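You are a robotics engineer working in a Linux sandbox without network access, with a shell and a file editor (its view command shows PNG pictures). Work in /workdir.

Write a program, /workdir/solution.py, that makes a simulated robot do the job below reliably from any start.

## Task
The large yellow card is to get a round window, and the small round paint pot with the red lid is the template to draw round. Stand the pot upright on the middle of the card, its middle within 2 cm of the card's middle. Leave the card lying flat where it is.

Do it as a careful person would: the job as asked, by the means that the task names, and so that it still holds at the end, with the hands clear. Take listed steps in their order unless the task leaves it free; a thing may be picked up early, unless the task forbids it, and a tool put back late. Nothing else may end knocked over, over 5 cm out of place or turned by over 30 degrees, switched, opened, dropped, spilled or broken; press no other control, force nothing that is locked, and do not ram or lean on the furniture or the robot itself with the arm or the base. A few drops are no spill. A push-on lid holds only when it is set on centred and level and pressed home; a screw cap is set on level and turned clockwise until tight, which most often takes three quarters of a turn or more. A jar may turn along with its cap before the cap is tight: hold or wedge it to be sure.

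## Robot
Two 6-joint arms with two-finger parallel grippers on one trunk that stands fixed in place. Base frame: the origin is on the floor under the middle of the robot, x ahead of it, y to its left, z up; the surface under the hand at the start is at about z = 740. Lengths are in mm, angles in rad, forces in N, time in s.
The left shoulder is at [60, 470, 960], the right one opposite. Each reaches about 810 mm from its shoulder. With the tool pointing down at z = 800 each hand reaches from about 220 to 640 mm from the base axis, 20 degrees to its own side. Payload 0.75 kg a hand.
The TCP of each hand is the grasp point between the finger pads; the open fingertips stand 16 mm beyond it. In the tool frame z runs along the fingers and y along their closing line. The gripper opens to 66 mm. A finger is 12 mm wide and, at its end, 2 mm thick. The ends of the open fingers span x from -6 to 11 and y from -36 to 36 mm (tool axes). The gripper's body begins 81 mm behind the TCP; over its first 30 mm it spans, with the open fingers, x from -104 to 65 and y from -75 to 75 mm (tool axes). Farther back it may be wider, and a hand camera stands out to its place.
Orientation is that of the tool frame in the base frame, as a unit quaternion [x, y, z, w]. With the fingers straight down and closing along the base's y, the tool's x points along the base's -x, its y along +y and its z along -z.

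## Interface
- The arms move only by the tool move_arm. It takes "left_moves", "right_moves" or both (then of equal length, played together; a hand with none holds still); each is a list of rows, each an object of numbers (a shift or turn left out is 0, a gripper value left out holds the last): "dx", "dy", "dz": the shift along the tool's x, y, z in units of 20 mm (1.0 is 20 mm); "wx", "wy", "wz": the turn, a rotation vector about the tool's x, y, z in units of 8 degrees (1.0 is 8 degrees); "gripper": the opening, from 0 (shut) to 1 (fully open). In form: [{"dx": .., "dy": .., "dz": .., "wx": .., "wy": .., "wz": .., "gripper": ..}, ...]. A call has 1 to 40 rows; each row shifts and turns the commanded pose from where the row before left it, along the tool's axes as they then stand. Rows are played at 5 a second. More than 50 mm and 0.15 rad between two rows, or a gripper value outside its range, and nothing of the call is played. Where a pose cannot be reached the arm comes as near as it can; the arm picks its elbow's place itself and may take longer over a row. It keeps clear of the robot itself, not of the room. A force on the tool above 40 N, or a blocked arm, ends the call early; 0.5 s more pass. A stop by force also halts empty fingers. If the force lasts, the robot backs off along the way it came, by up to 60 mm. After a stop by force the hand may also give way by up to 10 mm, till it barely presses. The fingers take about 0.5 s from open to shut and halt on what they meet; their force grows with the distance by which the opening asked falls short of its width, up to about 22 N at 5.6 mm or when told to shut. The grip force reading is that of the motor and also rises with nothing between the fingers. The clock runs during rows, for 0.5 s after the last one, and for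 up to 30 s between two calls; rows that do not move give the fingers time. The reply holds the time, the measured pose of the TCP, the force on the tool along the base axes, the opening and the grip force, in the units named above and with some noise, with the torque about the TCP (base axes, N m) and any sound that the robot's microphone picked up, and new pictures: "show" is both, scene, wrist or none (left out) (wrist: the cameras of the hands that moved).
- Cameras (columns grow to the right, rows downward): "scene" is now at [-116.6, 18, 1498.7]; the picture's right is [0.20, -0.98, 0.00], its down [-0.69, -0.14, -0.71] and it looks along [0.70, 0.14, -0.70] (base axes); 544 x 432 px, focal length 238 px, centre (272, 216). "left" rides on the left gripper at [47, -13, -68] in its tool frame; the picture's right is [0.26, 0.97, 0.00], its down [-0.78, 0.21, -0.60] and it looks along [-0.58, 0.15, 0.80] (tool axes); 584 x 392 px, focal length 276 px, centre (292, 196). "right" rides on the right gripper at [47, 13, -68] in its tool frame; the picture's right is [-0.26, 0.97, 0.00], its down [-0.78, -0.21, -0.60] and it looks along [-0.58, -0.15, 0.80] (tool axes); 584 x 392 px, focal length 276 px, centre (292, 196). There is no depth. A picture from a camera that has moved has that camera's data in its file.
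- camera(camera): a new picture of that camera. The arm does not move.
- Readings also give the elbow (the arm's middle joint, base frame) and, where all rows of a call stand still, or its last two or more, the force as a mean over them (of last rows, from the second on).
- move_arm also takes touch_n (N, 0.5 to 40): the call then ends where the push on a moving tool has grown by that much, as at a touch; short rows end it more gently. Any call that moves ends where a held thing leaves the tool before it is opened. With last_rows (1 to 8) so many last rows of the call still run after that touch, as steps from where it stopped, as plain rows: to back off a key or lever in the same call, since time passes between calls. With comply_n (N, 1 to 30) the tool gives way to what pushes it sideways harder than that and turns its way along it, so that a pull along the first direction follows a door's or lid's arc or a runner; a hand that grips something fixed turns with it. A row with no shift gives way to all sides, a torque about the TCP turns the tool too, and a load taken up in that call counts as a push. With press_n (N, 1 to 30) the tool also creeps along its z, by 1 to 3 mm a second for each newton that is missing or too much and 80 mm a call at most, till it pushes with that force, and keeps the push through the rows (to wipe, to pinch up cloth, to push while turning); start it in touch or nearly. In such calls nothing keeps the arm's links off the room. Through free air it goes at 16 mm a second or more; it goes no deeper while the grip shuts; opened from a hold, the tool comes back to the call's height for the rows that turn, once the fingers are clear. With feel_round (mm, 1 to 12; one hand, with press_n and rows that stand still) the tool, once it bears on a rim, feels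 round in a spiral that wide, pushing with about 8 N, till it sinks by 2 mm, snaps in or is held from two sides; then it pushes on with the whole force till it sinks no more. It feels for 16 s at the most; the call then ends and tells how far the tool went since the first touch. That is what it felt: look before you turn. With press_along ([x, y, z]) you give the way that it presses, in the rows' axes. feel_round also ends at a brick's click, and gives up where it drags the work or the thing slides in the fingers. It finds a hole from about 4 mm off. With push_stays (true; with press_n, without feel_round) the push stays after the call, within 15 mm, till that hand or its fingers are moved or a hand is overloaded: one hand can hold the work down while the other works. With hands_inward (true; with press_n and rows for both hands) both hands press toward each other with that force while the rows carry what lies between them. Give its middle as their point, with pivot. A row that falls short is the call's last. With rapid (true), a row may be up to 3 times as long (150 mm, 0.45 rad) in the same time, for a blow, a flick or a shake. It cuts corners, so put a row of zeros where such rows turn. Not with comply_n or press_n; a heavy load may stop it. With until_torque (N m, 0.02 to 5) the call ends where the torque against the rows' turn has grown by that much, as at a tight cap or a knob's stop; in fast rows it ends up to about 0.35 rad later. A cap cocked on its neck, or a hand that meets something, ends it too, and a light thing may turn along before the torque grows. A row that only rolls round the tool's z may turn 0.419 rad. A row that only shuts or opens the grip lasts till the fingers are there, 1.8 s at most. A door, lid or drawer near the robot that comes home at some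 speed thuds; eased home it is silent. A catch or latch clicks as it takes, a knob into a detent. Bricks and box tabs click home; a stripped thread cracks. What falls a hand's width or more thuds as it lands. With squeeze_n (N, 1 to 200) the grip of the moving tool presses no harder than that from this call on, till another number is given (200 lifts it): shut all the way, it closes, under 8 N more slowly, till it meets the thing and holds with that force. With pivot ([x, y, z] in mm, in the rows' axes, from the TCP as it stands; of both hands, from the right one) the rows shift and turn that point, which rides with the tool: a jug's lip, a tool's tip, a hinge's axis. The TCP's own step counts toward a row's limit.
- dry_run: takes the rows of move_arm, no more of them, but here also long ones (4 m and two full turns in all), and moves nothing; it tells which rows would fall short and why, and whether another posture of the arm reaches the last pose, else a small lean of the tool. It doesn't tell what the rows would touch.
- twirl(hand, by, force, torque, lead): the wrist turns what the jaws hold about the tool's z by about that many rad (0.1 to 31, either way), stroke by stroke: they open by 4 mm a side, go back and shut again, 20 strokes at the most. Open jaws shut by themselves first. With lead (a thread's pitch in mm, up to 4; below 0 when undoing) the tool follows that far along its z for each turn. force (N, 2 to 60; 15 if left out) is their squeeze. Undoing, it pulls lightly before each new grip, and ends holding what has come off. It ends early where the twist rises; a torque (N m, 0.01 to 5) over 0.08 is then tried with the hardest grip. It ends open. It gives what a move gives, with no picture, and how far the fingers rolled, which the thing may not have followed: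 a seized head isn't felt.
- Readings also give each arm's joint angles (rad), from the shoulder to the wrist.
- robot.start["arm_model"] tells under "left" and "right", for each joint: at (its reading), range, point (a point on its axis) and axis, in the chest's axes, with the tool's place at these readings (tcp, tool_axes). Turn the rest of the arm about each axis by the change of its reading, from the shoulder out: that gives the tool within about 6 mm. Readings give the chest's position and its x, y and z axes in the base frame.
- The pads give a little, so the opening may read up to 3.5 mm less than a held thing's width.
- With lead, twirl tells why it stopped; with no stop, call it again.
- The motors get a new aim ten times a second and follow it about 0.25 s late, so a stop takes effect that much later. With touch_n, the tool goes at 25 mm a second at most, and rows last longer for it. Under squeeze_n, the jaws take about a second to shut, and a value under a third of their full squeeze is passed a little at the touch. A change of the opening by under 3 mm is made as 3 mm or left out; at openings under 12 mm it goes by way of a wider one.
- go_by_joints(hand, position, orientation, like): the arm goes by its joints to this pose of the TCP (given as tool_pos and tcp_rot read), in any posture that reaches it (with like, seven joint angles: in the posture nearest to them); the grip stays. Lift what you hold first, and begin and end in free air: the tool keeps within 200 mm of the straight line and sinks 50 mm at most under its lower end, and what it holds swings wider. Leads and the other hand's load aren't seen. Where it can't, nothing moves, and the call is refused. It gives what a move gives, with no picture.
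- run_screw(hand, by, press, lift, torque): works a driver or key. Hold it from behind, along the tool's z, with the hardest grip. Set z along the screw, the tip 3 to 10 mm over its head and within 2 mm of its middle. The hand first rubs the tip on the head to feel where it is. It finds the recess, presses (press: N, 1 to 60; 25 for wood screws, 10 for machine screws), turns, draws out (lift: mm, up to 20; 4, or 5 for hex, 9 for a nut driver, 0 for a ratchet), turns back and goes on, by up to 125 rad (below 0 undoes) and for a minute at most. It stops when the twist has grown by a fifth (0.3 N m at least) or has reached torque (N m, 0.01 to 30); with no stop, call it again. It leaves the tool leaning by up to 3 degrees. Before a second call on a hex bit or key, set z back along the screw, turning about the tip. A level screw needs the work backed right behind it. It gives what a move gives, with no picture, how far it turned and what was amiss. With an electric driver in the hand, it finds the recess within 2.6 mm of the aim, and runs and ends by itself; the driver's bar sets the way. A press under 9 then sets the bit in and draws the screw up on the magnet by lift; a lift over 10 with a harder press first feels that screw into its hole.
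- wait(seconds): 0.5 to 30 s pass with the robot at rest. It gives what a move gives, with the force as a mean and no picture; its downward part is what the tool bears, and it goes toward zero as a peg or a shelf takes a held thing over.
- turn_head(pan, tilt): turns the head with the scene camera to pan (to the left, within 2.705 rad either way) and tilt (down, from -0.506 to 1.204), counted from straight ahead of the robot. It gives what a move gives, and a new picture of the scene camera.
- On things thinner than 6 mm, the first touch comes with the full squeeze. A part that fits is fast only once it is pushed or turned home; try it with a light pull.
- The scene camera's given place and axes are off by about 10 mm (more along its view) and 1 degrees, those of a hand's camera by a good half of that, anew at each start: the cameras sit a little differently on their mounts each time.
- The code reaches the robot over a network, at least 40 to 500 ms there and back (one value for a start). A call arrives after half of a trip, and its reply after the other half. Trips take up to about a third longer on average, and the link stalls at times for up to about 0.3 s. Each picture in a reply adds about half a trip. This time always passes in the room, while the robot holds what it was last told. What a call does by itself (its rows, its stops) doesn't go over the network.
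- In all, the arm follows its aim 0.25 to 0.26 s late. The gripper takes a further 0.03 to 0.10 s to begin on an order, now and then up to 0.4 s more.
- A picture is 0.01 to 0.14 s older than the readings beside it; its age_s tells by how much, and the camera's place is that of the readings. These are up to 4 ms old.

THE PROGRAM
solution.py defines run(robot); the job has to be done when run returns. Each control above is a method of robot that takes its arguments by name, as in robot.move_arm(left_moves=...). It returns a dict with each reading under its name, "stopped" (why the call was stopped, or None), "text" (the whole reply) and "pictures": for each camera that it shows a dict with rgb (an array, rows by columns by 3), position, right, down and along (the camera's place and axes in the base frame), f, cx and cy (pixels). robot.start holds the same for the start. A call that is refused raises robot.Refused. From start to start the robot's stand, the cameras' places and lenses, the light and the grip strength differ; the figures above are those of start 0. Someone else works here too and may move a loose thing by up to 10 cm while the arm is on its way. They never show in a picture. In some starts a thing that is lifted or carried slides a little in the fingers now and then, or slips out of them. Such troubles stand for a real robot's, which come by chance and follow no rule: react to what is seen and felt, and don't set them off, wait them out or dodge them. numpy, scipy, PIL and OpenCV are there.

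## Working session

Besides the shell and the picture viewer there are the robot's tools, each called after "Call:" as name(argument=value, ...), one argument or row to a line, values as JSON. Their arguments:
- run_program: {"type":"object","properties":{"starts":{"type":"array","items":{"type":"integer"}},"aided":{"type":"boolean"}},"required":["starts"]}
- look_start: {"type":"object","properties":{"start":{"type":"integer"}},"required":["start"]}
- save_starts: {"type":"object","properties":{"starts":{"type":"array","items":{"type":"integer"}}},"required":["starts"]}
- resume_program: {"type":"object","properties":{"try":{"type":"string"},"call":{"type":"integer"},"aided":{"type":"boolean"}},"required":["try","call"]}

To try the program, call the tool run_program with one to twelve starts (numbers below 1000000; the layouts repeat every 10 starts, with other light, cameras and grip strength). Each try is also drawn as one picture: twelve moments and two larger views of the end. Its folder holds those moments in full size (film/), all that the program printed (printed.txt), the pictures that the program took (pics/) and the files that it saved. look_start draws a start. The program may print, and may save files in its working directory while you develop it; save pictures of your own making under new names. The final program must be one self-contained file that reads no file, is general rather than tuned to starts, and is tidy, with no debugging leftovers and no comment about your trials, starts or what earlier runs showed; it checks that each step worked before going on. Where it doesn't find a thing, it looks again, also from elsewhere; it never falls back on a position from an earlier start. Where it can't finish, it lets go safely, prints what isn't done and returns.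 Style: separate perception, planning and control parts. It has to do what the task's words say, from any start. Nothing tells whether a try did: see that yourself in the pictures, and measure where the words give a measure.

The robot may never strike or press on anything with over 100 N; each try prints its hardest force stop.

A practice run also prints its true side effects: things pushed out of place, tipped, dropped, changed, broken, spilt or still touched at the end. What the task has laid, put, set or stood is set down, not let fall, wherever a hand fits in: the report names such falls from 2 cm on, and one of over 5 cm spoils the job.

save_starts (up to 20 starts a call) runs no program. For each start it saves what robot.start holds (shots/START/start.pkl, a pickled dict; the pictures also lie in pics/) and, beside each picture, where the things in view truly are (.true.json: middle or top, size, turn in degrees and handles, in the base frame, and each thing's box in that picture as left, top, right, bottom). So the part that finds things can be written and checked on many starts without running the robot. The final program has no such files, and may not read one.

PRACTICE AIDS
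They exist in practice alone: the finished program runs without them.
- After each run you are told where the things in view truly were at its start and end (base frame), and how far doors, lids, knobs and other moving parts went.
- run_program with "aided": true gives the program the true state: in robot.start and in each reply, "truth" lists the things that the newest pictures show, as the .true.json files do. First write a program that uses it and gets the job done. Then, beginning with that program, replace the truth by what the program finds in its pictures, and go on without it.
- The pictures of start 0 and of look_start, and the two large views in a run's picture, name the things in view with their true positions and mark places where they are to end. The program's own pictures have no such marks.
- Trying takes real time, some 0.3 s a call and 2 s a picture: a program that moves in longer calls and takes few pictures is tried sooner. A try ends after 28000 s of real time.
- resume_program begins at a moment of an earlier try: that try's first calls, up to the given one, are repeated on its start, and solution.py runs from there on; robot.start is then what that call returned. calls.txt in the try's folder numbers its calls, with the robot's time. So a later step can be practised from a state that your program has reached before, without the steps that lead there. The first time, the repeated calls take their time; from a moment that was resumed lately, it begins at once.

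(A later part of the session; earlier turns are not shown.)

View /workdir/dev/z.png

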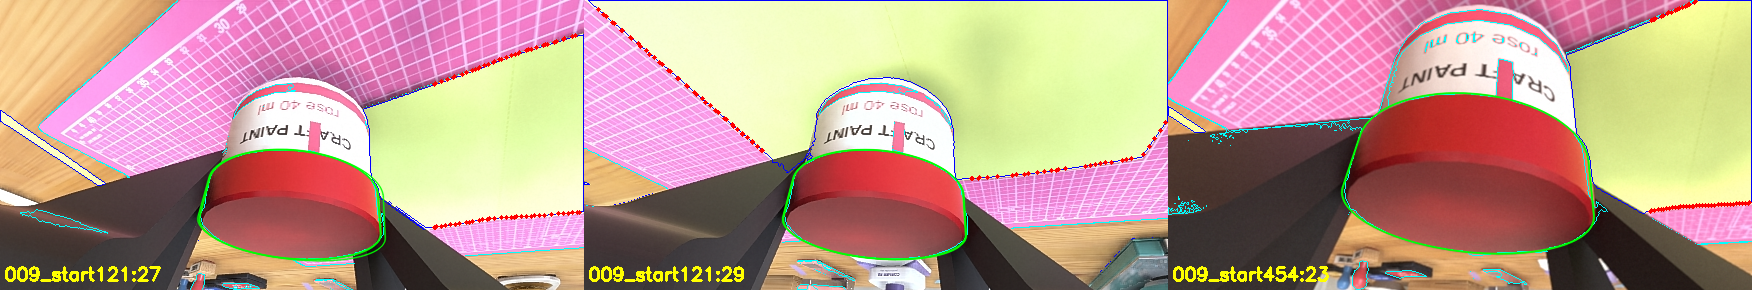

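```bash
cd /workdir && wc -l dev/main.py && cat dev/main.py
```

```text
839 dev/main.py
"""Stand the paint pot with the red lid on the middle of the large yellow card.

The head camera finds both things and judges the result. The hand's own camera guides the
grasp and the placing, since the arm's readings are off by more than the jaws have to spare.
Lengths are in mm and angles in rad, in the base frame unless the tool frame is named.
"""
from dataclasses import dataclass, replace

import cv2
import numpy as np
from scipy import ndimage
from scipy.optimize import least_squares
from scipy.spatial.transform import Rotation

UP = np.array([0.0, 0.0, 1.0])
LEVEL = np.array([1.0, 1.0, 0.0])
TABLE_Z = 740.0
LID_RADIUS = 26.5
LID_HEIGHT = 12.0
LID_ABOVE_FOOT = 36.0


def norm(vector):
    return float(np.linalg.norm(vector))


def unit(vector):
    return vector / max(norm(vector), 1e-9)


def angle_between(a, b):
    return float(np.arccos(np.clip(a @ b, -1, 1)))


def turn(rotation_vector):
    return Rotation.from_rotvec(rotation_vector).as_matrix()


def turn_between(a, b):
    """The smallest rotation that takes the unit vector a to b."""
    return turn(unit(np.cross(a, b)) * angle_between(a, b))


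@dataclass
class Pose:
    position: np.ndarray
    axes: np.ndarray

    def shifted(self, shift):
        return Pose(self.position + shift, self.axes)

    def skewed(self, skew):
        return Pose(self.position, self.axes @ skew)

    def point(self, local):
        return self.position + self.axes @ local

    def inverse(self):
        return Pose(-self.axes.T @ self.position, self.axes.T)


# ------------------------------------------------------------------------------ perception

RING = np.array([[np.cos(a), np.sin(a)] for a in np.linspace(0, 2 * np.pi, 120, endpoint=False)])


@dataclass
class Camera:
    position: np.ndarray
    axes: np.ndarray  # columns: right, down, along
    f: float
    centre: np.ndarray

    @classmethod
    def of(cls, picture):
        axes = np.column_stack([picture[name] for name in ("right", "down", "along")])
        return cls(np.array(picture["position"], float), Rotation.from_matrix(axes).as_matrix(),
                   picture["f"], np.array([picture["cx"], picture["cy"]]) - 0.5)

    def carried_by(self, pose):
        return replace(self, position=pose.point(self.position), axes=pose.axes @ self.axes)

    def project(self, points):
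        local = (points - self.position) @ self.axes
        return self.f * local[..., :2] / np.maximum(local[..., 2:], 1.0) + self.centre

    def rays(self, pixels):
        pixels = np.atleast_2d(pixels)
        return np.column_stack([(pixels - self.centre) / self.f, np.ones(len(pixels))]) @ self.axes.T

    def on_level(self, pixels, z):
        rays = self.rays(pixels)
        return self.position + rays * (z - self.position[2]) / np.minimum(rays[:, 2:], -0.02)


def redness(colours):
    r, g, b = np.moveaxis(colours, -1, 0)
    return r - np.maximum(g, b) - 0.45 * (r + 15)


def glossy_redness(colours):
    """Also takes in the paler red of the lid where it mirrors the room."""
    r, g, b = np.moveaxis(colours, -1, 0)
    chroma = r - np.minimum(g, b)
    red_hue = np.minimum(0.24 * chroma - (g - b), 0.27 * chroma + (g - b))
    return np.maximum(redness(colours), np.minimum(red_hue, 0.5 * (chroma - 0.22 * r - 14)))


def yellowness(colours):
    r, g, b = np.moveaxis(colours, -1, 0)
    washed_out = np.clip((g - 238) / 14, 0, 1)
    return np.minimum(g / (r + 5) - 0.87, (g - b) / (g + 20) - 0.17 + 0.1 * washed_out)


class Colours:
    """Scores for each pixel of a picture, above zero where it has the colour, and its dark parts."""

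    def __init__(self, rgb):
        self.image = cv2.GaussianBlur(np.asarray(rgb, np.float32), (0, 0), 0.6)
        self.red, self.yellow = redness(self.image), yellowness(self.image)
        value = self.image.max(axis=2)
        self.dark = (value < 0.55 * np.percentile(value, 80)) & (self.red < 0)

    def rim(self, patch, score_of):
        """Where a patch's colour is halfway to that around it; blur doesn't shift that line."""
        around = grow(patch, 5) & ~grow(patch, 3)
        if not around.any():
            return np.empty((0, 2))
        halfway = (np.median(self.image[patch], axis=0) + np.median(self.image[around], axis=0)) / 2
        score = score_of(self.image) - min(score_of(halfway), 0)
        return rim_points(score, ndimage.binary_fill_holes(grow(patch, 3) & (score > 0)))


@dataclass
class HandView:
    """A hand camera's picture with the tool's pose as it was read."""
    colours: Colours
    pose: Pose


@dataclass
class Lid:
    centre: np.ndarray
    axis: np.ndarray

    def outline(self, camera, radius=LID_RADIUS, below=LID_HEIGHT / 2):
        """Its two rims in a picture; their convex hull is its silhouette."""
        rims = np.vstack([np.column_stack([radius * RING, np.full(len(RING), z)])
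                          for z in (-below, LID_HEIGHT / 2)])
        return camera.project(self.centre + rims @ turn_between(UP, self.axis).T)


@dataclass
class Card:
    centre: np.ndarray
    yaw: float
    size: np.ndarray

    def beyond_sides(self, points):
        """Signed distance of each point from each of the four sides."""
        local = ((points - self.centre) @ turn(self.yaw * UP))[:, :2]
        return np.hstack([local - self.size / 2, -local - self.size / 2])


@dataclass
class Sighting:
    """The standing pot as a hand camera sees it."""
    centre: np.ndarray  # of the lid, in terms of the arm's readings
    in_tool: np.ndarray
    skew: np.ndarray  # from the tool's axes as read to its true ones


def grow(mask, pixels):
    return ndimage.binary_dilation(mask, iterations=pixels)


def mask_at(mask, pixels):
    return mask[np.rint(pixels[:, 1]).astype(int), np.rint(pixels[:, 0]).astype(int)]


def thinned(points, count):
    return points[::len(points) // count + 1]


def patches(mask, least_area):
    """The largest connected patches of a mask, with their holes filled."""
    _, labels, stats, _ = cv2.connectedComponentsWithStats(mask.astype(np.uint8), connectivity=4)
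    areas = stats[1:, cv2.CC_STAT_AREA]
    return [ndimage.binary_fill_holes(labels == i + 1) for i in np.argsort(-areas)[:12] if areas[i] >= least_area]


def rim_points(score, patch):
    """Sub-pixel points (column, row) where the score falls through zero at a patch's rim."""
    found = []
    for step in ((0, 1), (0, -1), (1, 0), (-1, 0)):
        rim = patch & ~np.roll(patch, np.negative(step), axis=(0, 1))
        rim[[0, -1]] = rim[:, [0, -1]] = False
        rows, cols = np.nonzero(rim)
        inner, outer = score[rows, cols], score[rows + step[0], cols + step[1]]
        keep = (inner > 0) & (outer <= 0)
        share = inner[keep] / (inner[keep] - outer[keep])
        found.append(np.column_stack([cols[keep] + step[1] * share, rows[keep] + step[0] * share]))
    return np.vstack(found)


def beyond_hull(pixels, outline):
    """Signed distance of pixels from the convex hull of an outline."""
    return (pixels @ RING.T - (outline @ RING.T).max(axis=0)).max(axis=1)


def robust_fit(misses, start, scale, spread, prior=0.0):
    """Least squares that first pulls in from afar and then lets go of outliers.

    With a prior, each unknown is also drawn to its start, by that weight per unit of its scale.
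    """
    def residuals(x, width):
        miss = misses(x)
        return np.append(np.sign(miss) * np.sqrt(np.log1p((miss / width) ** 2)) * width / spread,
                         prior * (x - start) / scale)

    x = start = np.array(start, float)
    for width in (12 * spread, 3 * spread, spread):
        x = least_squares(residuals, x, x_scale=scale, args=(width,), max_nfev=25).x
    return x


def on_work_area(point):
    return 150 < point[0] < 950 and abs(point[1]) < 750


def find_pot(camera, colours):
    """From afar: the middle of a round red lid of the right size over the table, or None."""
    level = TABLE_Z + LID_ABOVE_FOOT
    best, least_misfit = None, 1.0
    for patch in patches(colours.red > 0, 20):
        rim = thinned(colours.rim(patch, redness), 150)
        guess = camera.on_level(np.argwhere(patch).mean(axis=0)[::-1], level)[0]
        if len(rim) < 12 or not on_work_area(guess):
            continue
        pixel_size = norm(guess - camera.position) / camera.f

        def misses(x):
            return pixel_size * beyond_hull(rim, Lid(np.append(x[:2], level), UP).outline(camera, x[2]))

        x = robust_fit(misses, [*guess[:2], LID_RADIUS], 1.0, 2.5)
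        misfit = max(abs(x[2] / LID_RADIUS - 1) / 0.25, np.mean(np.abs(misses(x))) / 2.0)
        if misfit < least_misfit:
            best, least_misfit = np.append(x[:2], level), misfit
    return best


def find_card(camera, colours):
    """From afar: the largest yellow rectangle on the table that shows all its sides, or None."""
    hidden = grow(colours.dark | (colours.red > 0), 2)
    for patch in patches((colours.yellow > 0) & ~colours.dark, 200):
        rim = colours.rim(patch, yellowness)
        rim = camera.on_level(rim[~mask_at(hidden, rim)], TABLE_Z)
        if len(rim) < 40:
            continue
        centre, size, degrees = cv2.minAreaRect(rim[:, :2].astype(np.float32))
        if not on_work_area(centre) or min(size) < 100 or max(size) > 400:
            continue

        def card_of(x):
            return Card(np.append(x[:2], TABLE_Z), x[2], x[3:])

        card = card_of(robust_fit(lambda x: card_of(x).beyond_sides(rim).max(axis=1),
                                  [*centre, np.radians(degrees), *size], [1, 1, 0.01, 1, 1], 3.0))
        on_side = np.abs(card.beyond_sides(rim)) < 7
        if on_side.any(axis=1).mean() > 0.75 and on_side.mean(axis=0).min() > 0.06:
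            return card
    return None


def fingertip_edges():
    """Points (tool frame) on the edges that outline the open fingertips for a hand camera."""
    one = np.vstack([np.linspace([10.7, 41.0, 0], [7.5, 33.7, 16], 10, endpoint=False),
                     np.linspace([7.5, 33.0, 16], [-2.7, 33.0, 16], 12)[1:-1],
                     np.linspace([-5.6, 33.0, 0], [-2.7, 33.0, 16], 10, endpoint=False)])
    return np.vstack([one, one * [1, -1, 1]])


def calibrate_mount(camera, images):
    """A hand camera (tool frame) shifted to where it sees the open fingertips as its pictures do.

    Only the fingers stay dark in all the pictures. Gives None if they aren't made out.
    """
    dark = Colours(np.max(images, axis=0)).dark
    distance = ndimage.distance_transform_edt(~dark) - ndimage.distance_transform_edt(dark)
    distance = ndimage.gaussian_filter(distance - 0.5 * np.sign(distance), 0.8)
    edges = fingertip_edges()

    def misses(shift):
        pixels = camera.project(edges - shift)
        return ndimage.map_coordinates(distance, [pixels[..., 1], pixels[..., 0]], order=1, mode="nearest")

    shifts = np.stack(np.meshgrid(*[np.arange(-30.0, 31.0, 2.0)] * 3), axis=-1).reshape(-1, 1, 3)
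    rough = shifts[np.minimum(np.abs(misses(shifts)), 8).mean(axis=1).argmin(), 0]
    shift = robust_fit(misses, rough, 1.0, 0.7)
    return replace(camera, position=camera.position + shift) if np.median(np.abs(misses(shift))) < 1.5 else None


def fit_lid(mount, view, rim):
    """The lid (tool frame) whose silhouette suits rim pixels best, and how well it does, from 0 to 1."""
    up = view.pose.axes.T @ UP
    maybe_hidden = mask_at(grow(view.colours.dark, 3), rim)
    middle, radius = cv2.minEnclosingCircle(rim.astype(np.float32))
    guess = mount.position + mount.rays(middle)[0] * LID_RADIUS * mount.f / radius

    def lid_of(x):
        return Lid(x[:3], turn(x[3:]) @ up)

    def misses(x):
        beyond = beyond_hull(rim, lid_of(x).outline(mount))
        return np.where(maybe_hidden, np.maximum(beyond, 0), beyond)

    lid = lid_of(robust_fit(misses, [*guess, 0, 0, 0], np.array([200, 200, 200, 0.1, 0.1, 0.1]), 0.7, 1.0))
    outline = lid.outline(mount)
    beyond = beyond_hull(rim, outline)
    around = rim[np.abs(beyond) < 1.5] - outline.mean(axis=0)
    sectors, _ = np.histogram(np.arctan2(around[:, 1], around[:, 0]), 32, (-np.pi, np.pi))
    return lid, np.mean(sectors > 1) - np.mean(beyond > 3)


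def measure_lids(mount, view):
    """From close by: the lids (tool frame) that the red patches could be, the likeliest first."""
    fits = []
    glossy_red = glossy_redness(view.colours.image)
    for red in (glossy_red, glossy_red - 3, glossy_red + 3):
        for patch in patches(ndimage.binary_opening(red > 0, iterations=3), 900)[:3]:
            rim = thinned(rim_points(red, patch | grow(patch, 2) & (red > 0)), 200)
            if len(rim) >= 80:
                fits.append(fit_lid(mount, view, rim))
        if any(match > 0.7 for _, match in fits):
            break
    return [lid for lid, match in sorted(fits, key=lambda fit: -fit[1]) if match > 0.5]


def sight_pot(mount, view):
    """The pot standing upright on the table before a hand, or None. Its axis shows the tool's true tilt."""
    axes = view.pose.axes
    for lid in measure_lids(mount, view):
        skew = turn_between(lid.axis, axes.T @ UP)
        centre = view.pose.skewed(skew).point(lid.centre)
        if angle_between(axes @ lid.axis, UP) < 0.25 and abs(centre[2] - TABLE_Z - LID_ABOVE_FOOT) < 28:
            return Sighting(centre, lid.centre, skew)
    return None


def sight_held_lid(mount, view):
    """The lid between the fingers (tool frame), or None."""
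    return next((lid for lid in measure_lids(mount, view) if norm(lid.centre) < 30), None)


def card_rim_past_pot(mount, view, lid):
    """Pixels on the card's rim in a hand's view, where neither fingers nor the held pot hide it."""
    colours = view.colours
    hidden = colours.dark.astype(np.uint8)
    cv2.fillConvexPoly(hidden, cv2.convexHull(lid.outline(mount, below=LID_ABOVE_FOOT).astype(np.int32)), 1)
    broad = ndimage.binary_opening((colours.yellow > 0) & (hidden == 0), iterations=8)
    rim = rim_points(colours.yellow, ndimage.binary_fill_holes(grow(broad, 5) & (colours.yellow > 0)))
    rim = rim[~mask_at(grow(hidden, 6), rim) & mask_at(grow(colours.yellow < -0.06, 5), rim)]
    return thinned(rim[mount.carried_by(view.pose).rays(rim)[:, 2] < -0.2], 80)


def measure_card(mount, views, lid, guess, skew):
    """Fit the card and the tool's skew to a hand's views; gives (card, skew), or None if they don't agree."""
    rims = [card_rim_past_pot(mount, view, lid) for view in views]
    if len(rims[-1]) < 25:
        return None

    def unpack(x):
        return (Card(guess.centre + x[:3], guess.yaw + x[3], guess.size + x[4:6]),
                turn(views[-1].pose.axes.T @ x[6:]) @ skew)

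    def distances(x):
        card, tool_skew = unpack(x)
        cameras = [mount.carried_by(view.pose.skewed(tool_skew)) for view in views]
        return card.beyond_sides(np.vstack([c.on_level(rim, card.centre[2]) for c, rim in zip(cameras, rims)]))

    doubt = np.array([40, 40, 4, 0.025, 5, 5, 0.025, 0.025, 0.07])
    x = robust_fit(lambda x: distances(x).max(axis=1), np.zeros(9), doubt, 2.5, prior=3.0)
< truncated lines 385-512 >
...rs."""
    rows = []
    for before, after in zip(poses, poses[1:]):
        shift = before.axes.T @ (after.position - before.position) / 20
        twist = Rotation.from_matrix(before.axes.T @ after.axes).as_rotvec(degrees=True) / 8
        rows.append(dict(zip(("dx", "dy", "dz", "wx", "wy", "wz"), map(float, [*shift, *twist]))))
    return rows


# --------------------------------------------------------------------------------- control

class Setback(Exception):
    """A step didn't work out."""


class Arm:
    """One soft arm: the pose that it was told (aim), the pose that it reads, and its camera."""

    def __init__(self, robot, side):
        self.robot, self.side = robot, side
        self.reach = Reach(robot.start, side)
        self._read(robot.start)
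        self.aim = self.pose
        self.droop = 0.03  # how far the shoulder hangs back while it lifts; learnt on the way
        picture = robot.start["pictures"][side]
        self.given_mount = Camera.of(picture).carried_by(self.pose.inverse())
        self.open_images = [picture["rgb"]]
        self.mount = None

    def _read(self, reply):
        self.pose = Pose(np.array(reply[self.side + "_tool_pos"], float),
                         Rotation.from_quat(reply[self.side + "_tcp_rot"]).as_matrix())
        self.width = reply[self.side + "_width"]

    def _play(self, rows, **options):
        reply = self.robot.move_arm(**{self.side + "_moves": rows}, **options)
        self._read(reply)
        cut_short = reply["stopped"] or ("out of reach" if "out of reach" in reply["text"] else None)
        if cut_short:
            self.aim = self.pose
            raise Setback(f"the {self.side} arm's move was cut short ({cut_short})")
        return reply

    def _follow(self, waypoints, step):
        poses = [self.aim]
        for waypoint, pace in zip(waypoints, [40] * (len(waypoints) - 1) + [step]):
            poses += self.reach.path(poses[-1], waypoint, pace)
        self._play(rows_through(poses))
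        self.aim = poses[-1]

    def go(self, goal, step=40):
        """Move to a pose, making up for the friction that holds the joints back."""
        reach = self.reach
        lifts = reach.shoulder_pitch(goal) > reach.shoulder_pitch(self.pose) + 0.005
        lead = np.clip((self.aim.position - self.pose.position) @ reach.sideways(self.pose.position), -5, 5)
        self._follow([reach.raised(pose.shifted(lead * reach.sideways(pose.position)), self.droop * lifts)
                      for pose in (self.pose, goal)], step)
        if lifts:
            self.droop = np.clip(reach.shoulder_pitch(self.aim) - reach.shoulder_pitch(self.pose), 0.01, 0.07)

    def nudge(self, shift):
        self._follow([self.aim.shifted(shift)], 20)

    def trim(self, position, slack, axes=np.eye(3)):
        """Nudge the aim till the reading is within the slack of the position along each of the axes."""
        for _ in range(4):
            miss = axes.T @ (position - self.pose.position)
            miss[np.abs(miss) < slack] = 0
            if not miss.any() or norm(self.aim.position + axes @ miss - self.pose.position) > 50:
                return
            self.nudge(axes @ miss)

    def rise(self, height, step=15):
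        """Move straight up, till the readings show the height gained."""
        goal = self.pose.shifted(height * UP)
        self.go(goal, step)
        for _ in range(4):
            missing = goal.position[2] - self.pose.position[2]
            if missing < 6:
                return
            self.nudge(min(missing, 20) * UP)
        raise Setback("the hand doesn't rise")

    def touch_down(self, expected_z):
        """Sink in small steps till the hand stops following, then take the push off."""
        heights = [self.pose.position[2]]
        while self.aim.position[2] > expected_z - 35:
            self.nudge(-3.5 * UP)
            heights.append(self.pose.position[2])
            stalled = len(heights) > 2 and heights[-3] - heights[-1] < 1.8
            if stalled and (heights[-1] < expected_z + 6 or heights[-1] - self.aim.position[2] > 10):
                self.nudge(8 * UP)
                return
        raise Setback("the pot doesn't meet anything to stand on")

    def grip(self, opening):
        self._play([{"gripper": opening}] * 2)

    def holds_pot(self):
        return 2 * LID_RADIUS - 12 < self.width < 2 * LID_RADIUS + 4

    def picture(self):
        picture = self._play([{"dx": 0.0}], show="wrist")["pictures"][self.side]
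        if self.width > 65:
            self.open_images.append(picture["rgb"])
        return picture

    def look(self):
        return HandView(Colours(self.picture()["rgb"]), self.pose)


# --------------------------------------------------------------------------------- the job

PARKING = np.array([300.0, 370.0, 1020.0])  # for the left hand; mirrored for the right
WIDE_PARKING = np.array([290.0, 600.0, 1020.0])
OVERLOOKS = (np.array([320.0, 120.0, 1050.0]), np.array([300.0, 220.0, 1050.0]), np.array([300.0, 30.0, 1050.0]))
FINGERS_DOWN = np.diag([-1.0, 1.0, -1.0])
HEAD_TILT = 0.85
WELL_CENTRED = 12.0
ALLOWED_OFFSET = 20.0
ROUNDS = 8


class Job:
    def __init__(self, robot):
        self.robot = robot
        self.arms = [Arm(robot, side) for side in ("left", "right")]
        self.lean = self.roll = 0.0
        self.skew = np.eye(3)
        self.lid = None  # in the tool frame, while it is held
        self.standing_z = None  # of the lid, as the arm read it at the grasp

    def do(self):
        """Look, move the pot and look again, till it is seen to stand on the middle."""
        seen_upright, trouble = False, "the pot was not moved"
        for rounds_left in reversed(range(ROUNDS + 1)):
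            try:
                pot, card = self.survey()
                offset = norm((card.centre - pot) * LEVEL)
                centred = offset < (WELL_CENTRED if rounds_left > 1 else ALLOWED_OFFSET - 3)
                if centred and seen_upright:
                    return f"Done: the pot stands upright on the card, {offset:.0f} mm from its middle."
                trouble = f"the pot is {offset:.0f} mm from the middle of the card"
                if rounds_left:
                    seen_upright = False
                    self.choose_arm(pot, card)
                    sighting = self.inspect(pot)
                    if not centred:
                        self.transfer(sighting, self.card_for_arm(card, pot, sighting))
                    seen_upright = True
            except (Setback, self.robot.Refused) as setback:
                trouble = str(setback)
                print(f"Setback: {trouble}.")
                if not self.let_go():
                    break
        return f"Not done: the pot isn't seen standing on the middle of the card; {trouble}."

    def park(self, arm, place):
        place = place * arm.reach.mirror
        if norm(arm.pose.position - place) > 40:
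            arm.go(Pose(place, FINGERS_DOWN))

    def views(self):
        """Pictures of the table: from the head with the hands aside, then from the hands."""
        for place, pans in ((PARKING, (0.0,)), (WIDE_PARKING, (0.0, 0.5, -0.5))):
            for arm in self.arms:
                self.park(arm, place)
            for pan in pans:
                yield self.robot.turn_head(pan=pan, tilt=HEAD_TILT)["pictures"]["scene"]
        for arm in self.arms:
            for place in OVERLOOKS:
                self.park(arm, place)
                yield arm.picture()
            self.park(arm, PARKING)

    def survey(self):
        """The lid's middle and the card, both from one picture so that its errors cancel."""
        for picture in self.views():
            camera, colours = Camera.of(picture), Colours(picture["rgb"])
            pot, card = find_pot(camera, colours), find_card(camera, colours)
            if pot is not None and card is not None:
                return pot, card
        raise Setback("no picture shows both the standing pot and the card")

    def choose_arm(self, pot, card):
        points = [pot, card.centre + LID_ABOVE_FOOT * UP]
        self.arm = min(self.arms, key=lambda arm: arm.reach.stretch(points, LEANS[-1]))
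        for arm in self.arms:
            if arm is not self.arm:
                self.park(arm, PARKING)

    def inspect(self, lid_centre):
        """Look at the pot from a hand's length away; it has to stand upright near that place."""
        arm = self.arm
        arm.go(arm.reach.looking_pose(lid_centre))
        view = arm.look()
        arm.mount = arm.mount or calibrate_mount(arm.given_mount, arm.open_images)
        if arm.mount is None:
            raise Setback("the hand's camera doesn't make out the fingertips")
        sighting = sight_pot(arm.mount, view)
        if sighting is None or norm((sighting.centre - lid_centre) * LEVEL) > 65:
            raise Setback("the hand's camera doesn't see the pot standing where it was")
        return sighting

    def card_for_arm(self, card, pot, sighting):
        """The card in terms of the arm's readings, with the pot as the mark that both cameras see."""
        picture = self.robot.camera(camera="scene")["pictures"]["scene"]
        pot_now = find_pot(Camera.of(picture), Colours(picture["rgb"]))
        if pot_now is not None and 12 < norm(pot_now - pot) < 120:
            pot = pot_now
        return replace(card, centre=card.centre + sighting.centre - pot)

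    def transfer(self, sighting, card):
        reach, target = self.arm.reach, card.centre + LID_ABOVE_FOOT * UP
        self.lean = reach.lean_for([sighting.centre, target])
        self.roll = reach.levelling_roll(sighting.centre, self.lean, sighting.skew)
        self.pick_up(sighting)
        target = self.carry_over(replace(card, centre=card.centre * LEVEL + (self.standing_z - LID_ABOVE_FOOT) * UP))
        self.set_down(target)
        self.inspect(self.release())

    def pose_with_lid_at(self, point, lid_in_tool, heading_point=None):
        axes = self.arm.reach.hand_axes(point if heading_point is None else heading_point, self.lean, self.roll)
        return Pose(point - axes @ self.skew @ lid_in_tool, axes)

    def close_in(self, sighting):
        """Bring the open fingers round the lid, looking and correcting at each stop."""
        arm, first_seen = self.arm, sighting.centre
        for stage in APPROACH:
            wanted = LID_IN_GRIP + stage.standoff * UP
            for tried in range(4):
                self.skew = sighting.skew
                goal = self.pose_with_lid_at(sighting.centre, wanted, first_seen)
                if not tried:
                    arm.go(goal, step=20)
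                arm.trim(goal.position, stage.slack, goal.axes)
                sighting = sight_pot(arm.mount, arm.look())
                if sighting is None or np.any(np.abs(sighting.in_tool - wanted) > stage.safe):
                    raise Setback("the pot isn't before the fingers any more")
                if np.all(np.abs(sighting.in_tool - wanted) < stage.aligned):
                    break
            else:
                raise Setback("the fingers don't line up with the pot")
        return sighting

    def pick_up(self, sighting):
        sighting = self.close_in(sighting)
        self.lid = Lid(sighting.in_tool * [1, 0, 1], (self.arm.pose.axes @ self.skew).T @ UP)
        self.standing_z = sighting.centre[2]
        self.arm.grip(0.0)
        self.check_hold()
        self.arm.rise(CARRY_HEIGHT, step=10)

    def check_hold(self):
        """Make sure that the pot is still held and hangs straight; gives the hand's view."""
        view = self.arm.look()
        if not self.arm.holds_pot():
            raise Setback("the pot isn't in the fingers")
        self.lid = sight_held_lid(self.arm.mount, view) or self.lid
        if angle_between(view.pose.axes @ self.skew @ self.lid.axis, UP) > 0.3:
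            raise Setback("the pot hangs askew in the fingers")
        return view

    def held_lid_centre(self):
        return self.arm.pose.skewed(self.skew).point(self.lid.centre)

    def holding_pose(self, point, clearance):
        """The pose that holds the pot's foot at that clearance over a point of the table."""
        lid_centre = point * LEVEL + (self.standing_z + clearance) * UP
        return self.arm.reach.within_reach(self.pose_with_lid_at(lid_centre, self.lid.centre), clearance + 12)

    def carry_over(self, card):
        """Carry the pot over the card, measuring the card on the way; gives the card's middle."""
        arm = self.arm
        self.check_hold()
        views = []
        way = (card.centre - self.held_lid_centre()) * LEVEL
        if norm(way) > 150:
            arm.go(self.holding_pose(card.centre - 110 * unit(way), CARRY_HEIGHT), step=20)
            views.append(self.check_hold())
        for _ in range(3):
            arm.go(self.holding_pose(card.centre - 6 * arm.reach.outward(card.centre), CARRY_HEIGHT), step=20)
            views.append(self.check_hold())
            card, self.skew = measure_card(arm.mount, views, self.lid, card, self.skew) or (card, self.skew)
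            if norm((card.centre - self.held_lid_centre()) * LEVEL) < 25:
                break
        return card.centre

    def set_down(self, point):
        """Line up over the point while well clear of the card, then go straight down."""
        arm = self.arm
        arm.trim(self.holding_pose(point, CARRY_HEIGHT).position, (3, 3, np.inf))
        arm.nudge(-np.clip(self.held_lid_centre()[2] - self.standing_z - 16, 0, 20) * UP)
        self.check_hold()
        arm.touch_down(self.holding_pose(point, 0).position[2])

    def release(self):
        """Open the fingers and lift them clear of the pot; gives where its lid was left."""
        lid_centre = self.held_lid_centre()
        self.arm.grip(1.0)
        if self.arm.width < 2 * LID_RADIUS + 6:
            self.arm.grip(1.0)
        self.lid = None
        self.arm.rise(55)
        return lid_centre

    def let_go(self):
        """After a setback: stand a held pot down where it is and get the hand open and clear; tells if it is."""
        arm = self.arm
        for tried in range(4):
            try:
                if tried:
                    arm.nudge(-10 * arm.reach.outward(arm.pose.position))
                if self.lid is not None and arm.holds_pot():
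                    arm.touch_down(self.holding_pose(self.held_lid_centre(), 0).position[2])
                    self.release()
                self.lid = None
                clearance = TABLE_Z + 130 - arm.pose.position[2]
                if clearance > 10:
                    arm.rise(clearance)
                arm.grip(1.0)
                return True
            except (Setback, self.robot.Refused) as setback:
                print(f"Setback while letting go: {setback}.")
        return False


def run(robot):
    print(Job(robot).do())
```

```bash
cd /workdir && cat dev/wrap.py dev/inject.py dev/t7.py dev/reg.py dev/sum.py; ls runs | tail -30; tail -5 solution.py
```

```text
import pickle as _pk
np.set_printoptions(precision=1, suppress=True, linewidth=200)
_S = {}
def _truth():
    for n, kw, r in reversed(_S['log']):
        if r.get('pictures'):
            t = r.get('truth') or []
            l = [o for o in t if o['name'] == 'paint pot lid']
            return (l[0]['centre'], l[0]['tilt']) if l else None
class _Spy:
    def __init__(s, robot):
        s._r = robot; s.start = robot.start; s.Refused = robot.Refused; s.log = _S['log'] = [('start', {}, dict(robot.start))]
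    def __getattr__(s, n):
        f = getattr(s._r, n)
        def g(**kw):
            rep = f(**kw); s.log.append((n, kw, dict(rep)))
            side = 'right' if 'right_moves' in kw and 'left_moves' not in kw else 'left'
            if side + '_tool_pos' in rep:
                _P('   #%d %s t=%.1f' % (len(s.log)-1, n, rep['clock']), side[0], rep[side+'_tool_pos'], 'F', rep[side+'_contact_force'], 'w', rep[side+'_width'], rep.get('stopped') or '')
            return rep
        return g
_F = open('trace.txt', 'w')
def _P(*a): print(*a, file=_F, flush=True)
_print = print
def print(*a, **k):
    _print(*a, **k)
    if 'file' not in k: _P(*a)
def _trace(name, fmt):
    f = globals()[name]
    def g(*a, **k):
        r = f(*a, **k); _P(name, 'NONE' if r is None else fmt(r, a), 'truth', _truth()); return r
    globals()[name] = g
_trace('sight_pot', lambda r, a: (f'{r.in_tool} base {r.centre} skew {np.degrees(Rotation.from_matrix(r.skew).as_rotvec())}'))
_trace('sight_held_lid', lambda r, a: f'{r.centre} axis {np.degrees(a[1].pose.axes @ r.axis)[:2]}')
_trace('measure_card', lambda r, a: f'{r[0].centre} {r[0].size} moved {r[0].centre-a[3].centre} card-lid {r[0].centre-a[1][-1].pose.skewed(r[1]).point(a[2].centre)}')
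_trace('find_pot', lambda r, a: f'{r}')
_trace('find_card', lambda r, a: f'{r.centre} {r.size}')
_trace('calibrate_mount', lambda r, a: f'{r.position-a[0].position}')
_run = run
def run(robot):
    spy = _Spy(robot)
    try: _run(spy)
    finally: _pk.dump(spy.log, open('log.pkl', 'wb'))

_KEYS = {0: [419, 252, 999], 1: [373, 243, 1042], 2: [316, 162, 1040], 3: [363, 208, 1018], 4: [344, 238, 998], 5: [328, 134, 1053], 6: [387, 236, 1040], 7: [364, 272, 992], 8: [364, 205, 957], 9: [361, 212, 1057], 10: [362, 210, 1019], 11: [390, 294, 1024], 12: [321, 150, 1017], 13: [416, 301, 953], 14: [363, 207, 957], 15: [361, 211, 1003], 16: [375, 183, 983], 17: [338, 247, 1027], 18: [385, 164, 986], 19: [358, 214, 960]}

def _which(robot):
    p = np.array(robot.start['left_tool_pos'])
    return min(_KEYS, key=lambda k: norm(p - _KEYS[k]))

def _shift_pot(job, d):
    """stage: put the pot elsewhere, then let the first survey report the old place"""
    pot, card = job.survey(); job.choose_arm(pot, card); s = job.inspect(pot)
    mc = globals()['measure_card']; globals()['measure_card'] = lambda *a: None
    job.transfer(s, Card(s.centre + [d[0], d[1], -36], 0, card.size))
    globals()['measure_card'] = mc
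    sv = job.survey
    def stale():
        sv(); job.survey = sv; return pot, card
    job.survey = stale
    _P('=== staged')

def _wrong_card(job, d):
    sv = job.survey
    def stale():
        pot, card = sv(); job.survey = sv; return pot, replace(card, centre=card.centre + [d[0], d[1], 0])
    job.survey = stale

def _far_card(job, d):
    d = np.array([d[0], d[1], 0.])
    fc, mc = globals()['find_card'], globals()['measure_card']
    def f(*a):
        c = fc(*a); return c and replace(c, centre=c.centre + d)
    def m(mount, views, lid, guess, skew):
        r = mc(mount, views, lid, replace(guess, centre=guess.centre - d), skew)
        return r and (replace(r[0], centre=r[0].centre + d), r[1])
    globals()['find_card'], globals()['measure_card'] = f, m

def _drop(job, spy, nth):
    """stage: the jaws let go in the middle of the nth long move with the pot"""
    count = [0]; real = _Spy.__getattr__(spy, 'move_arm')
    def move(**kw):
        rows = kw.get('left_moves') or []
        if job.lid is not None and job.arm.holds_pot() and len(rows) > 3:
            count[0] += 1
            if count[0] in nth:
                _P('=== drop')
                if count[0] == 1: return real(left_moves=rows, touch_n=8)
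                rows = [dict(r) for r in rows]; rows[len(rows) // 2 - 1]['gripper'] = 0.83
                return real(left_moves=rows)
        return real(**kw)
    spy.move_arm = move

def run(robot):
    spy = _Spy(robot)
    try:
        job = Job(spy); kind, arg = _PLAN[_which(robot)]; _P('===', kind, arg)
        {'pot': _shift_pot, 'card': _wrong_card, 'far': _far_card, 'drop': lambda j, a: _drop(j, spy, a)}[kind](job, arg)
        print(job.do())
    finally: _pk.dump(spy.log, open('log.pkl', 'wb'))
import sys,pickle,json,time
sys.path.insert(0,'dev')
from main import *
np.set_printoptions(precision=1,suppress=True,linewidth=200)
ims=[]
for a in sys.argv[1:]:
    run,i=a.split(':');i=int(i)
    log=pickle.load(open(f'runs/{run}/log.pkl','rb'))
    class Rb: start=log[0][2]
    L=Arm(Rb,'left')
    L.mount=calibrate_mount(L.given_mount,[r['pictures']['left']['rgb'] for n,k,r in log if 'left' in (r.get('pictures') or {}) and r.get('left_width',0)>65][:2])
    r=log[i][2];L._read(r);rgb=r['pictures']['left']['rgb'];col=Colours(rgb);v=HandView(col,L.pose);lids=list(measure_lids(L.mount,v))
    print(a,L.width,[(lid.centre,np.degrees(L.pose.axes@lid.axis)) for lid in lids])
    im=np.ascontiguousarray(rgb[:,:,::-1])
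    for m,c in((glossy_redness(col.image)>0,(255,255,0)),(col.yellow>0,(255,0,0))):
        cv2.drawContours(im,cv2.findContours(m.astype(np.uint8),cv2.RETR_LIST,cv2.CHAIN_APPROX_NONE)[0],-1,c,1)
    for lid in lids:
        cv2.polylines(im,[cv2.convexHull(np.rint(lid.outline(L.mount)*8).astype(np.int32))],True,(0,255,0),1,cv2.LINE_AA,3)
        if L.width<60:
            for p in card_rim_past_pot(L.mount,v,lid): cv2.circle(im,tuple(int(x) for x in p),2,(0,0,255),-1)
    cv2.putText(im,a,(4,280),0,0.6,(0,255,255),2);ims.append(im[:290])
while len(ims)%3: ims.append(ims[0]*0)
cv2.imwrite('dev/z.png',np.vstack([np.hstack(ims[r:r+3]) for r in range(0,len(ims),3)]))
# offline regression of the close-up perception on all logged runs
import sys,pickle,glob,os
os.environ['OMP_NUM_THREADS']='1';os.environ['OPENBLAS_NUM_THREADS']='1'
sys.path.insert(0,'dev')
import main
from main import *
from multiprocessing import Pool
np.set_printoptions(precision=1,suppress=True,linewidth=200)
MODE=sys.argv[1]
if MODE[0]=='m':
    _g=main.glossy_redness;main.glossy_redness=lambda c:_g(c)-float(MODE[1:])
Q=[];_f=main.fit_lid
def ff(*a):
    r=_f(*a);Q.append(r);return r
main.fit_lid=ff
def one(f):
    log=pickle.load(open(f,'rb'))
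    class Rb: start=log[0][2]
    L=Arm(Rb,'left')
    L.mount=calibrate_mount(L.given_mount,[r['pictures']['left']['rgb'] for n,k,r in log if 'left' in (r.get('pictures') or {}) and r.get('left_width',0)>65][:2])
    out={};qs=[]
    for i,(n,kw,r) in enumerate(log):
        if i and 'left' in (r.get('pictures') or {}):
            L._read(r)
            if L.pose.position[2]>1000: continue
            v=HandView(Colours(r['pictures']['left']['rgb']),L.pose)
            if L.width>60: s=sight_pot(L.mount,v);out[f[5:-8],i,'open']=s and s.in_tool
            else: s=sight_held_lid(L.mount,v);out[f[5:-8],i,'held']=s and s.centre
            c=list(out.values())[-1];qs.append((max([q for l,q in Q if c is not None and norm(l.centre-c)<1e-6]+[0]),max([q for l,q in Q if c is None or norm(l.centre-c)>12]+[0]),f[5:-8],i));Q.clear()
    return out,qs
if __name__=='__main__':
    res={};QS=[]
    for o,qs in Pool(os.cpu_count()).map(one,sorted(glob.glob('runs/00[7-9]*/log.pkl')+sum([glob.glob(f'runs/{a}*/log.pkl') for a in sys.argv[2:]],[]))): res.update(o);QS+=qs
    pickle.dump(res,open(f'dev/reg_{MODE}.pkl','wb'))
    print(len(res),'None:',[k for k in res if res[k] is None][:30],sum(v is None for v in res.values()))
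    base=pickle.load(open('dev/reg_base.pkl','rb'))
    print('differ:',[(k,res[k]-base[k]) for k in res if k in base and res[k] is not None and base[k] is not None and norm(res[k]-base[k])>3][:25])
    print('worst true',[(round(float(a),2),c,d) for a,b,c,d in sorted(QS)[:8]]);print('best false',[(round(float(b),2),c,d) for a,b,c,d in sorted(QS,key=lambda q:-q[1])[:8]])
import sys,glob,pickle,re,numpy as np
for d in sorted(sum([glob.glob(f'runs/{a}*') for a in sys.argv[1:]],[])):
    try: log=pickle.load(open(d+'/log.pkl','rb'))
    except Exception as e: print(d,'nolog');continue
    F=max(np.linalg.norm(r['left_contact_force']) for n,k,r in log if 'left_contact_force' in r)
    t=open(d+'/trace.txt').read()
    print(d[5:],'calls',len(log),'Fmax %.0f'%F,'NONE',re.findall(r'(\w+) NONE',t),'|',' '.join(l for l in t.split('\n') if l.startswith(('Setback','Done','Not'))))
008_start3
008_start4
008_start5
008_start6
008_start7
008_start8
008_start9
009_start1010
009_start121
009_start2021
009_start232
009_start3032
009_start343
009_start454
009_start565
009_start676
009_start787
009_start898
009_start909
010_start0
010_start1
010_start2
010_start3
010_start4
010_start6
011_start0
011_start10
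011_start4
011_start5
011_start6
        job = Job(spy); kind, arg = _PLAN[_which(robot)]; _P('===', kind, arg)
        {'pot': _shift_pot, 'card': _wrong_card, 'far': _far_card, 'drop': lambda j, a: _drop(j, spy, a)}[kind](job, arg)
        print(job.do())
    finally: _pk.dump(spy.log, open('log.pkl', 'wb'))
_PLAN={0:('drop',(2,)),4:('drop',(1,4)),6:('far',(55,-35)),10:('pot',(45,-88)),5:('pot',(45,30))}
```

```bash
cd /workdir && sed -n 380,515p dev/main.py
```

```text
    doubt = np.array([40, 40, 4, 0.025, 5, 5, 0.025, 0.025, 0.07])
    x = robust_fit(lambda x: distances(x).max(axis=1), np.zeros(9), doubt, 2.5, prior=3.0)
    on_side = np.abs(distances(x)) < 5
    seen = on_side.sum(axis=0) >= 5
    plausible = np.all(np.abs(x) < 3.5 * doubt) and on_side.any(axis=1).mean() > 0.75
    return unpack(x) if plausible and seen[::2].any() and seen[1::2].any() else None


# -------------------------------------------------------------------------------- planning

LID_IN_GRIP = np.array([1.5, 0.0, -4.0])  # tool frame
LID_WHEN_LOOKING = np.array([-25.0, 0.0, 150.0])  # tool frame
LOOKING_LEAN = np.radians(22)
LEANS = np.radians(np.arange(25, 47))
EASY_STRETCH = 0.925  # share of the arm's length; beyond it friction comes to read as a collision
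FULL_STRETCH = 0.975
EASY_BEND = 0.45
MOST_SWING = 0.6
CARRY_HEIGHT = 28.0


@dataclass
class Stage:
    """A stop on the way in to the pot; the last three are in tool axes."""
    standoff: float
    slack: tuple  # errors in the readings that are left alone
    aligned: tuple  # errors seen that allow the next step
    safe: tuple  # errors seen that can be put right from here


APPROACH = (Stage(65, (12, 1.5, 12), (20, 4.0, 20), (35, 30, 35)),
            Stage(42, (8, 1.2, 8), (12, 2.5, 12), (20, 12, 20)),
            Stage(20, (6, 1.2, 6), (9, 3.0, 10), (14, 7, 16)),
            Stage(0, (2.5, 1.5, 2.5), (4.5, 4.0, 6), (10, 7, 14)))


class Reach:
    """How one arm holds its hand: fingers down, leaning away from the shoulder."""

    def __init__(self, start, side):
        model = start["arm_model"][side]
        shoulder, elbow, wrist = (np.array(model["point"][i]) for i in (1, 3, 5))
        self.shoulder = np.array(start["chest position"]) + shoulder
        self.arm_length = norm(elbow - shoulder) + norm(wrist - elbow)
        self.hand_length = norm(np.array(model["tcp"]) - wrist)
        self.mirror = np.array([1.0, np.sign(self.shoulder[1]), 1.0])
        pitch = self._arm_pitches(self.shoulder + wrist - shoulder)[0]
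        self.least_pitch = pitch + model["at"][1] - model["range"][1][1]

    def outward(self, point):
        return unit((point - self.shoulder) * LEVEL)

    def sideways(self, point):
        return np.cross(UP, self.outward(point))

    def _wrist(self, point, lean):
        return point - self.hand_length * (np.sin(lean) * self.outward(point) - np.cos(lean) * UP)

    def _arm_pitches(self, wrist):
        """How far the upper arm and the forearm point above the level."""
        offset = wrist - self.shoulder
        middle = np.arctan2(offset[2], norm(offset[:2]))
        fold = np.arccos(min(norm(offset) / self.arm_length, 1.0))
        return middle + fold, middle - fold

    def shoulder_pitch(self, pose):
        return self._arm_pitches(pose.point(-self.hand_length * UP))[0]

    def stretch(self, points, lean):
        return max(norm(self._wrist(point, lean) - self.shoulder) for point in points) / self.arm_length

    def lean_for(self, points):
        """The least lean that reaches all the points with ease, else the greatest."""
        return next((lean for lean in LEANS if self.stretch(points, lean) <= EASY_STRETCH), LEANS[-1])

    def within_reach(self, pose, sink):
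        """The pose, drawn toward the shoulder till the arm can also sink by that much from it."""
        for _ in range(250):
            wrist = pose.point(-self.hand_length * UP) - sink * UP
            if (norm(wrist - self.shoulder) <= FULL_STRETCH * self.arm_length
                    and self._arm_pitches(wrist)[0] >= self.least_pitch):
                break
            pose = pose.shifted(-2 * self.outward(pose.position))
        return pose

    def hand_axes(self, point, lean, roll=0.0):
        """Tool axes at a point, swung aside where the wrist would otherwise be straight and lock."""
        wrist_bend = np.pi / 2 - lean + self._arm_pitches(self._wrist(point, lean))[1]
        swing = self.mirror[1] * MOST_SWING * np.clip(1 - wrist_bend / EASY_BEND, 0, 1)
        heading = turn(swing * UP) @ self.outward(point)
        z = np.sin(lean) * heading - np.cos(lean) * UP
        y = np.cross(UP, heading)
        return np.column_stack([np.cross(y, z), y, z]) @ turn(roll * UP)

    def levelling_roll(self, point, lean, skew):
        """The roll about the fingers that brings the jaws' true closing line level."""
        axes, closing = self.hand_axes(point, lean), skew[:, 1]
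        up = axes.T @ UP
        return float(np.clip(np.arcsin(np.clip(-(up @ closing) / np.sin(lean), -1, 1)), -0.3, 0.3))

    def looking_pose(self, lid_centre):
        axes = self.hand_axes(lid_centre + 100 * UP, LOOKING_LEAN)
        return self.within_reach(Pose(lid_centre - axes @ LID_WHEN_LOOKING, axes), sink=0)

    def raised(self, pose, angle):
        """The pose with the whole arm turned upward about the shoulder."""
        rotation = turn(-angle * self.sideways(pose.position))
        return Pose(self.shoulder + rotation @ (pose.position - self.shoulder), rotation @ pose.axes)

    def path(self, start, goal, step):
        """Poses from start to goal that ease in and out, on an arc round the shoulder."""
        def cylindrical(point):
            x, y, z = point - self.shoulder
            return np.array([np.hypot(x, y), np.arctan2(y, x), z])

        first, last = cylindrical(start.position), cylindrical(goal.position)
        rotation = Rotation.from_matrix(start.axes.T @ goal.axes).as_rotvec()
        length = norm((last - first) * [1, max(first[0], last[0]), 1])
        count = int(np.clip(np.ceil(1.5 * max(length / step, norm(rotation) / 0.13)), 1, 36))
        poses = []
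        for time in np.arange(1, count + 1) / count:
            share = time ** 2 * (3 - 2 * time)
            radius, azimuth, z = first + share * (last - first)
            poses.append(Pose(self.shoulder + [radius * np.cos(azimuth), radius * np.sin(azimuth), z],
                              start.axes @ turn(share * rotation)))
        return poses


def rows_through(poses):
    """The rows of move_arm that lead from the first pose through the others."""
    rows = []
    for before, after in zip(poses, poses[1:]):
        shift = before.axes.T @ (after.position - before.position) / 20
        twist = Rotation.from_matrix(before.axes.T @ after.axes).as_rotvec(degrees=True) / 8
        rows.append(dict(zip(("dx", "dy", "dz", "wx", "wy", "wz"), map(float, [*shift, *twist]))))
```

```bash
cd /workdir && cat runs/011_start10/trace.txt | cut -c1-220 | head -60; python3 dev/t7.py 011_start10:18 011_start10:15 011_start0:29
```

```text
=== pot (45, -88)
   #1 move_arm t=2.5 l [301.0, 370.3, 1027.5] F [12.7, -5.7, 4.0] w 66.1 
   #2 move_arm t=6.5 r [298.9, -371.0, 1026.4] F [10.8, 5.7, 6.4] w 66.1 
   #3 turn_head t=7.9 l [299.7, 370.9, 1026.8] F [9.5, -4.9, 1.6] w 66.1 
find_pot [428.  21. 776.] truth None
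find_card [644.8 156.9 740. ] [201.1 151.1] truth None
   #4 move_arm t=12.0 l [375.8, 86.2, 907.9] F [-9.4, 13.0, 0.1] w 66.1 
   #5 move_arm t=13.1 l [375.9, 85.8, 908.1] F [-10.0, 12.2, 1.0] w 66.1 
calibrate_mount [-3.9  5.7  1.7] truth ([430.0, 10.0, 776.0], 0)
sight_pot [-42.9 -11.8 157.3] base [436.3   8.4 777.4] skew [-3.6 -0.   1.4] truth ([430.0, 10.0, 776.0], 0)
   #6 move_arm t=16.4 l [397.4, 21.5, 825.7] F [-6.2, 14.2, 5.0] w 66.1 
   #7 move_arm t=17.5 l [397.6, 19.4, 826.2] F [-6.5, 16.1, 3.4] w 66.1 
   #8 move_arm t=18.5 l [397.7, 19.1, 826.3] F [-5.8, 14.1, 3.7] w 66.1 
sight_pot [11.3 13.8 63.5] base [436.6  21.1 773.1] skew [-2.3 -2.5  2.2] truth ([430.0, 10.0, 776.0], 0)
   #9 move_arm t=19.9 l [400.3, 30.0, 817.8] F [5.7, -11.4, -2.8] w 66.1 
   #10 move_arm t=20.9 l [401.4, 33.2, 815.4] F [5.9, -13.8, -3.5] w 66.1 
   #11 move_arm t=22.0 l [401.5, 33.5, 815.3] F [5.4, -11.7, -3.5] w 66.1 
sight_pot [ 1.4 -1.5 56.5] base [437.5  21.  773.5] skew [-2.3 -2.2  2.2] truth ([430.0, 10.0, 776.0], 0)
   #12 move_arm t=23.7 l [412.2, 30.5, 805.1] F [-8.4, 13.7, 5.8] w 66.1 
   #13 move_arm t=24.7 l [412.6, 30.1, 805.0] F [-9.0, 12.5, 5.8] w 66.1 
sight_pot [ 2.9 -1.9 40.7] base [437.   20.5 773.7] skew [-2.4 -2.1  2.3] truth ([430.0, 10.0, 776.0], 0)
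   #14 move_arm t=26.5 l [425.3, 25.1, 789.8] F [-9.1, 13.5, 6.8] w 66.1 
   #15 move_arm t=27.6 l [425.6, 24.8, 789.7] F [-8.5, 12.5, 7.1] w 66.1 
sight_pot [ 2.  -1.2 18.5] base [436.1  20.4 775. ] skew [-2.4 -2.   2.3] truth ([430.0, 10.0, 776.0], 0)
   #16 move_arm t=29.3 l [439.4, 20.3, 776.0] F [-9.9, 13.1, 7.7] w 66.1 
   #17 move_arm t=30.3 l [441.4, 18.8, 774.4] F [-10.1, 13.2, 6.9] w 66.1 
   #18 move_arm t=31.3 l [441.6, 18.6, 774.4] F [-8.8, 11.5, 8.1] w 66.1 
sight_pot NONE truth ([430.0, 10.0, 776.0], 0)
011_start10:18 66.1 []
011_start10:15 66.1 [(array([ 2. , -1.2, 18.5]), array([ 2.9,  2.6, 57.2]))]
011_start0:29 55.2 []
```

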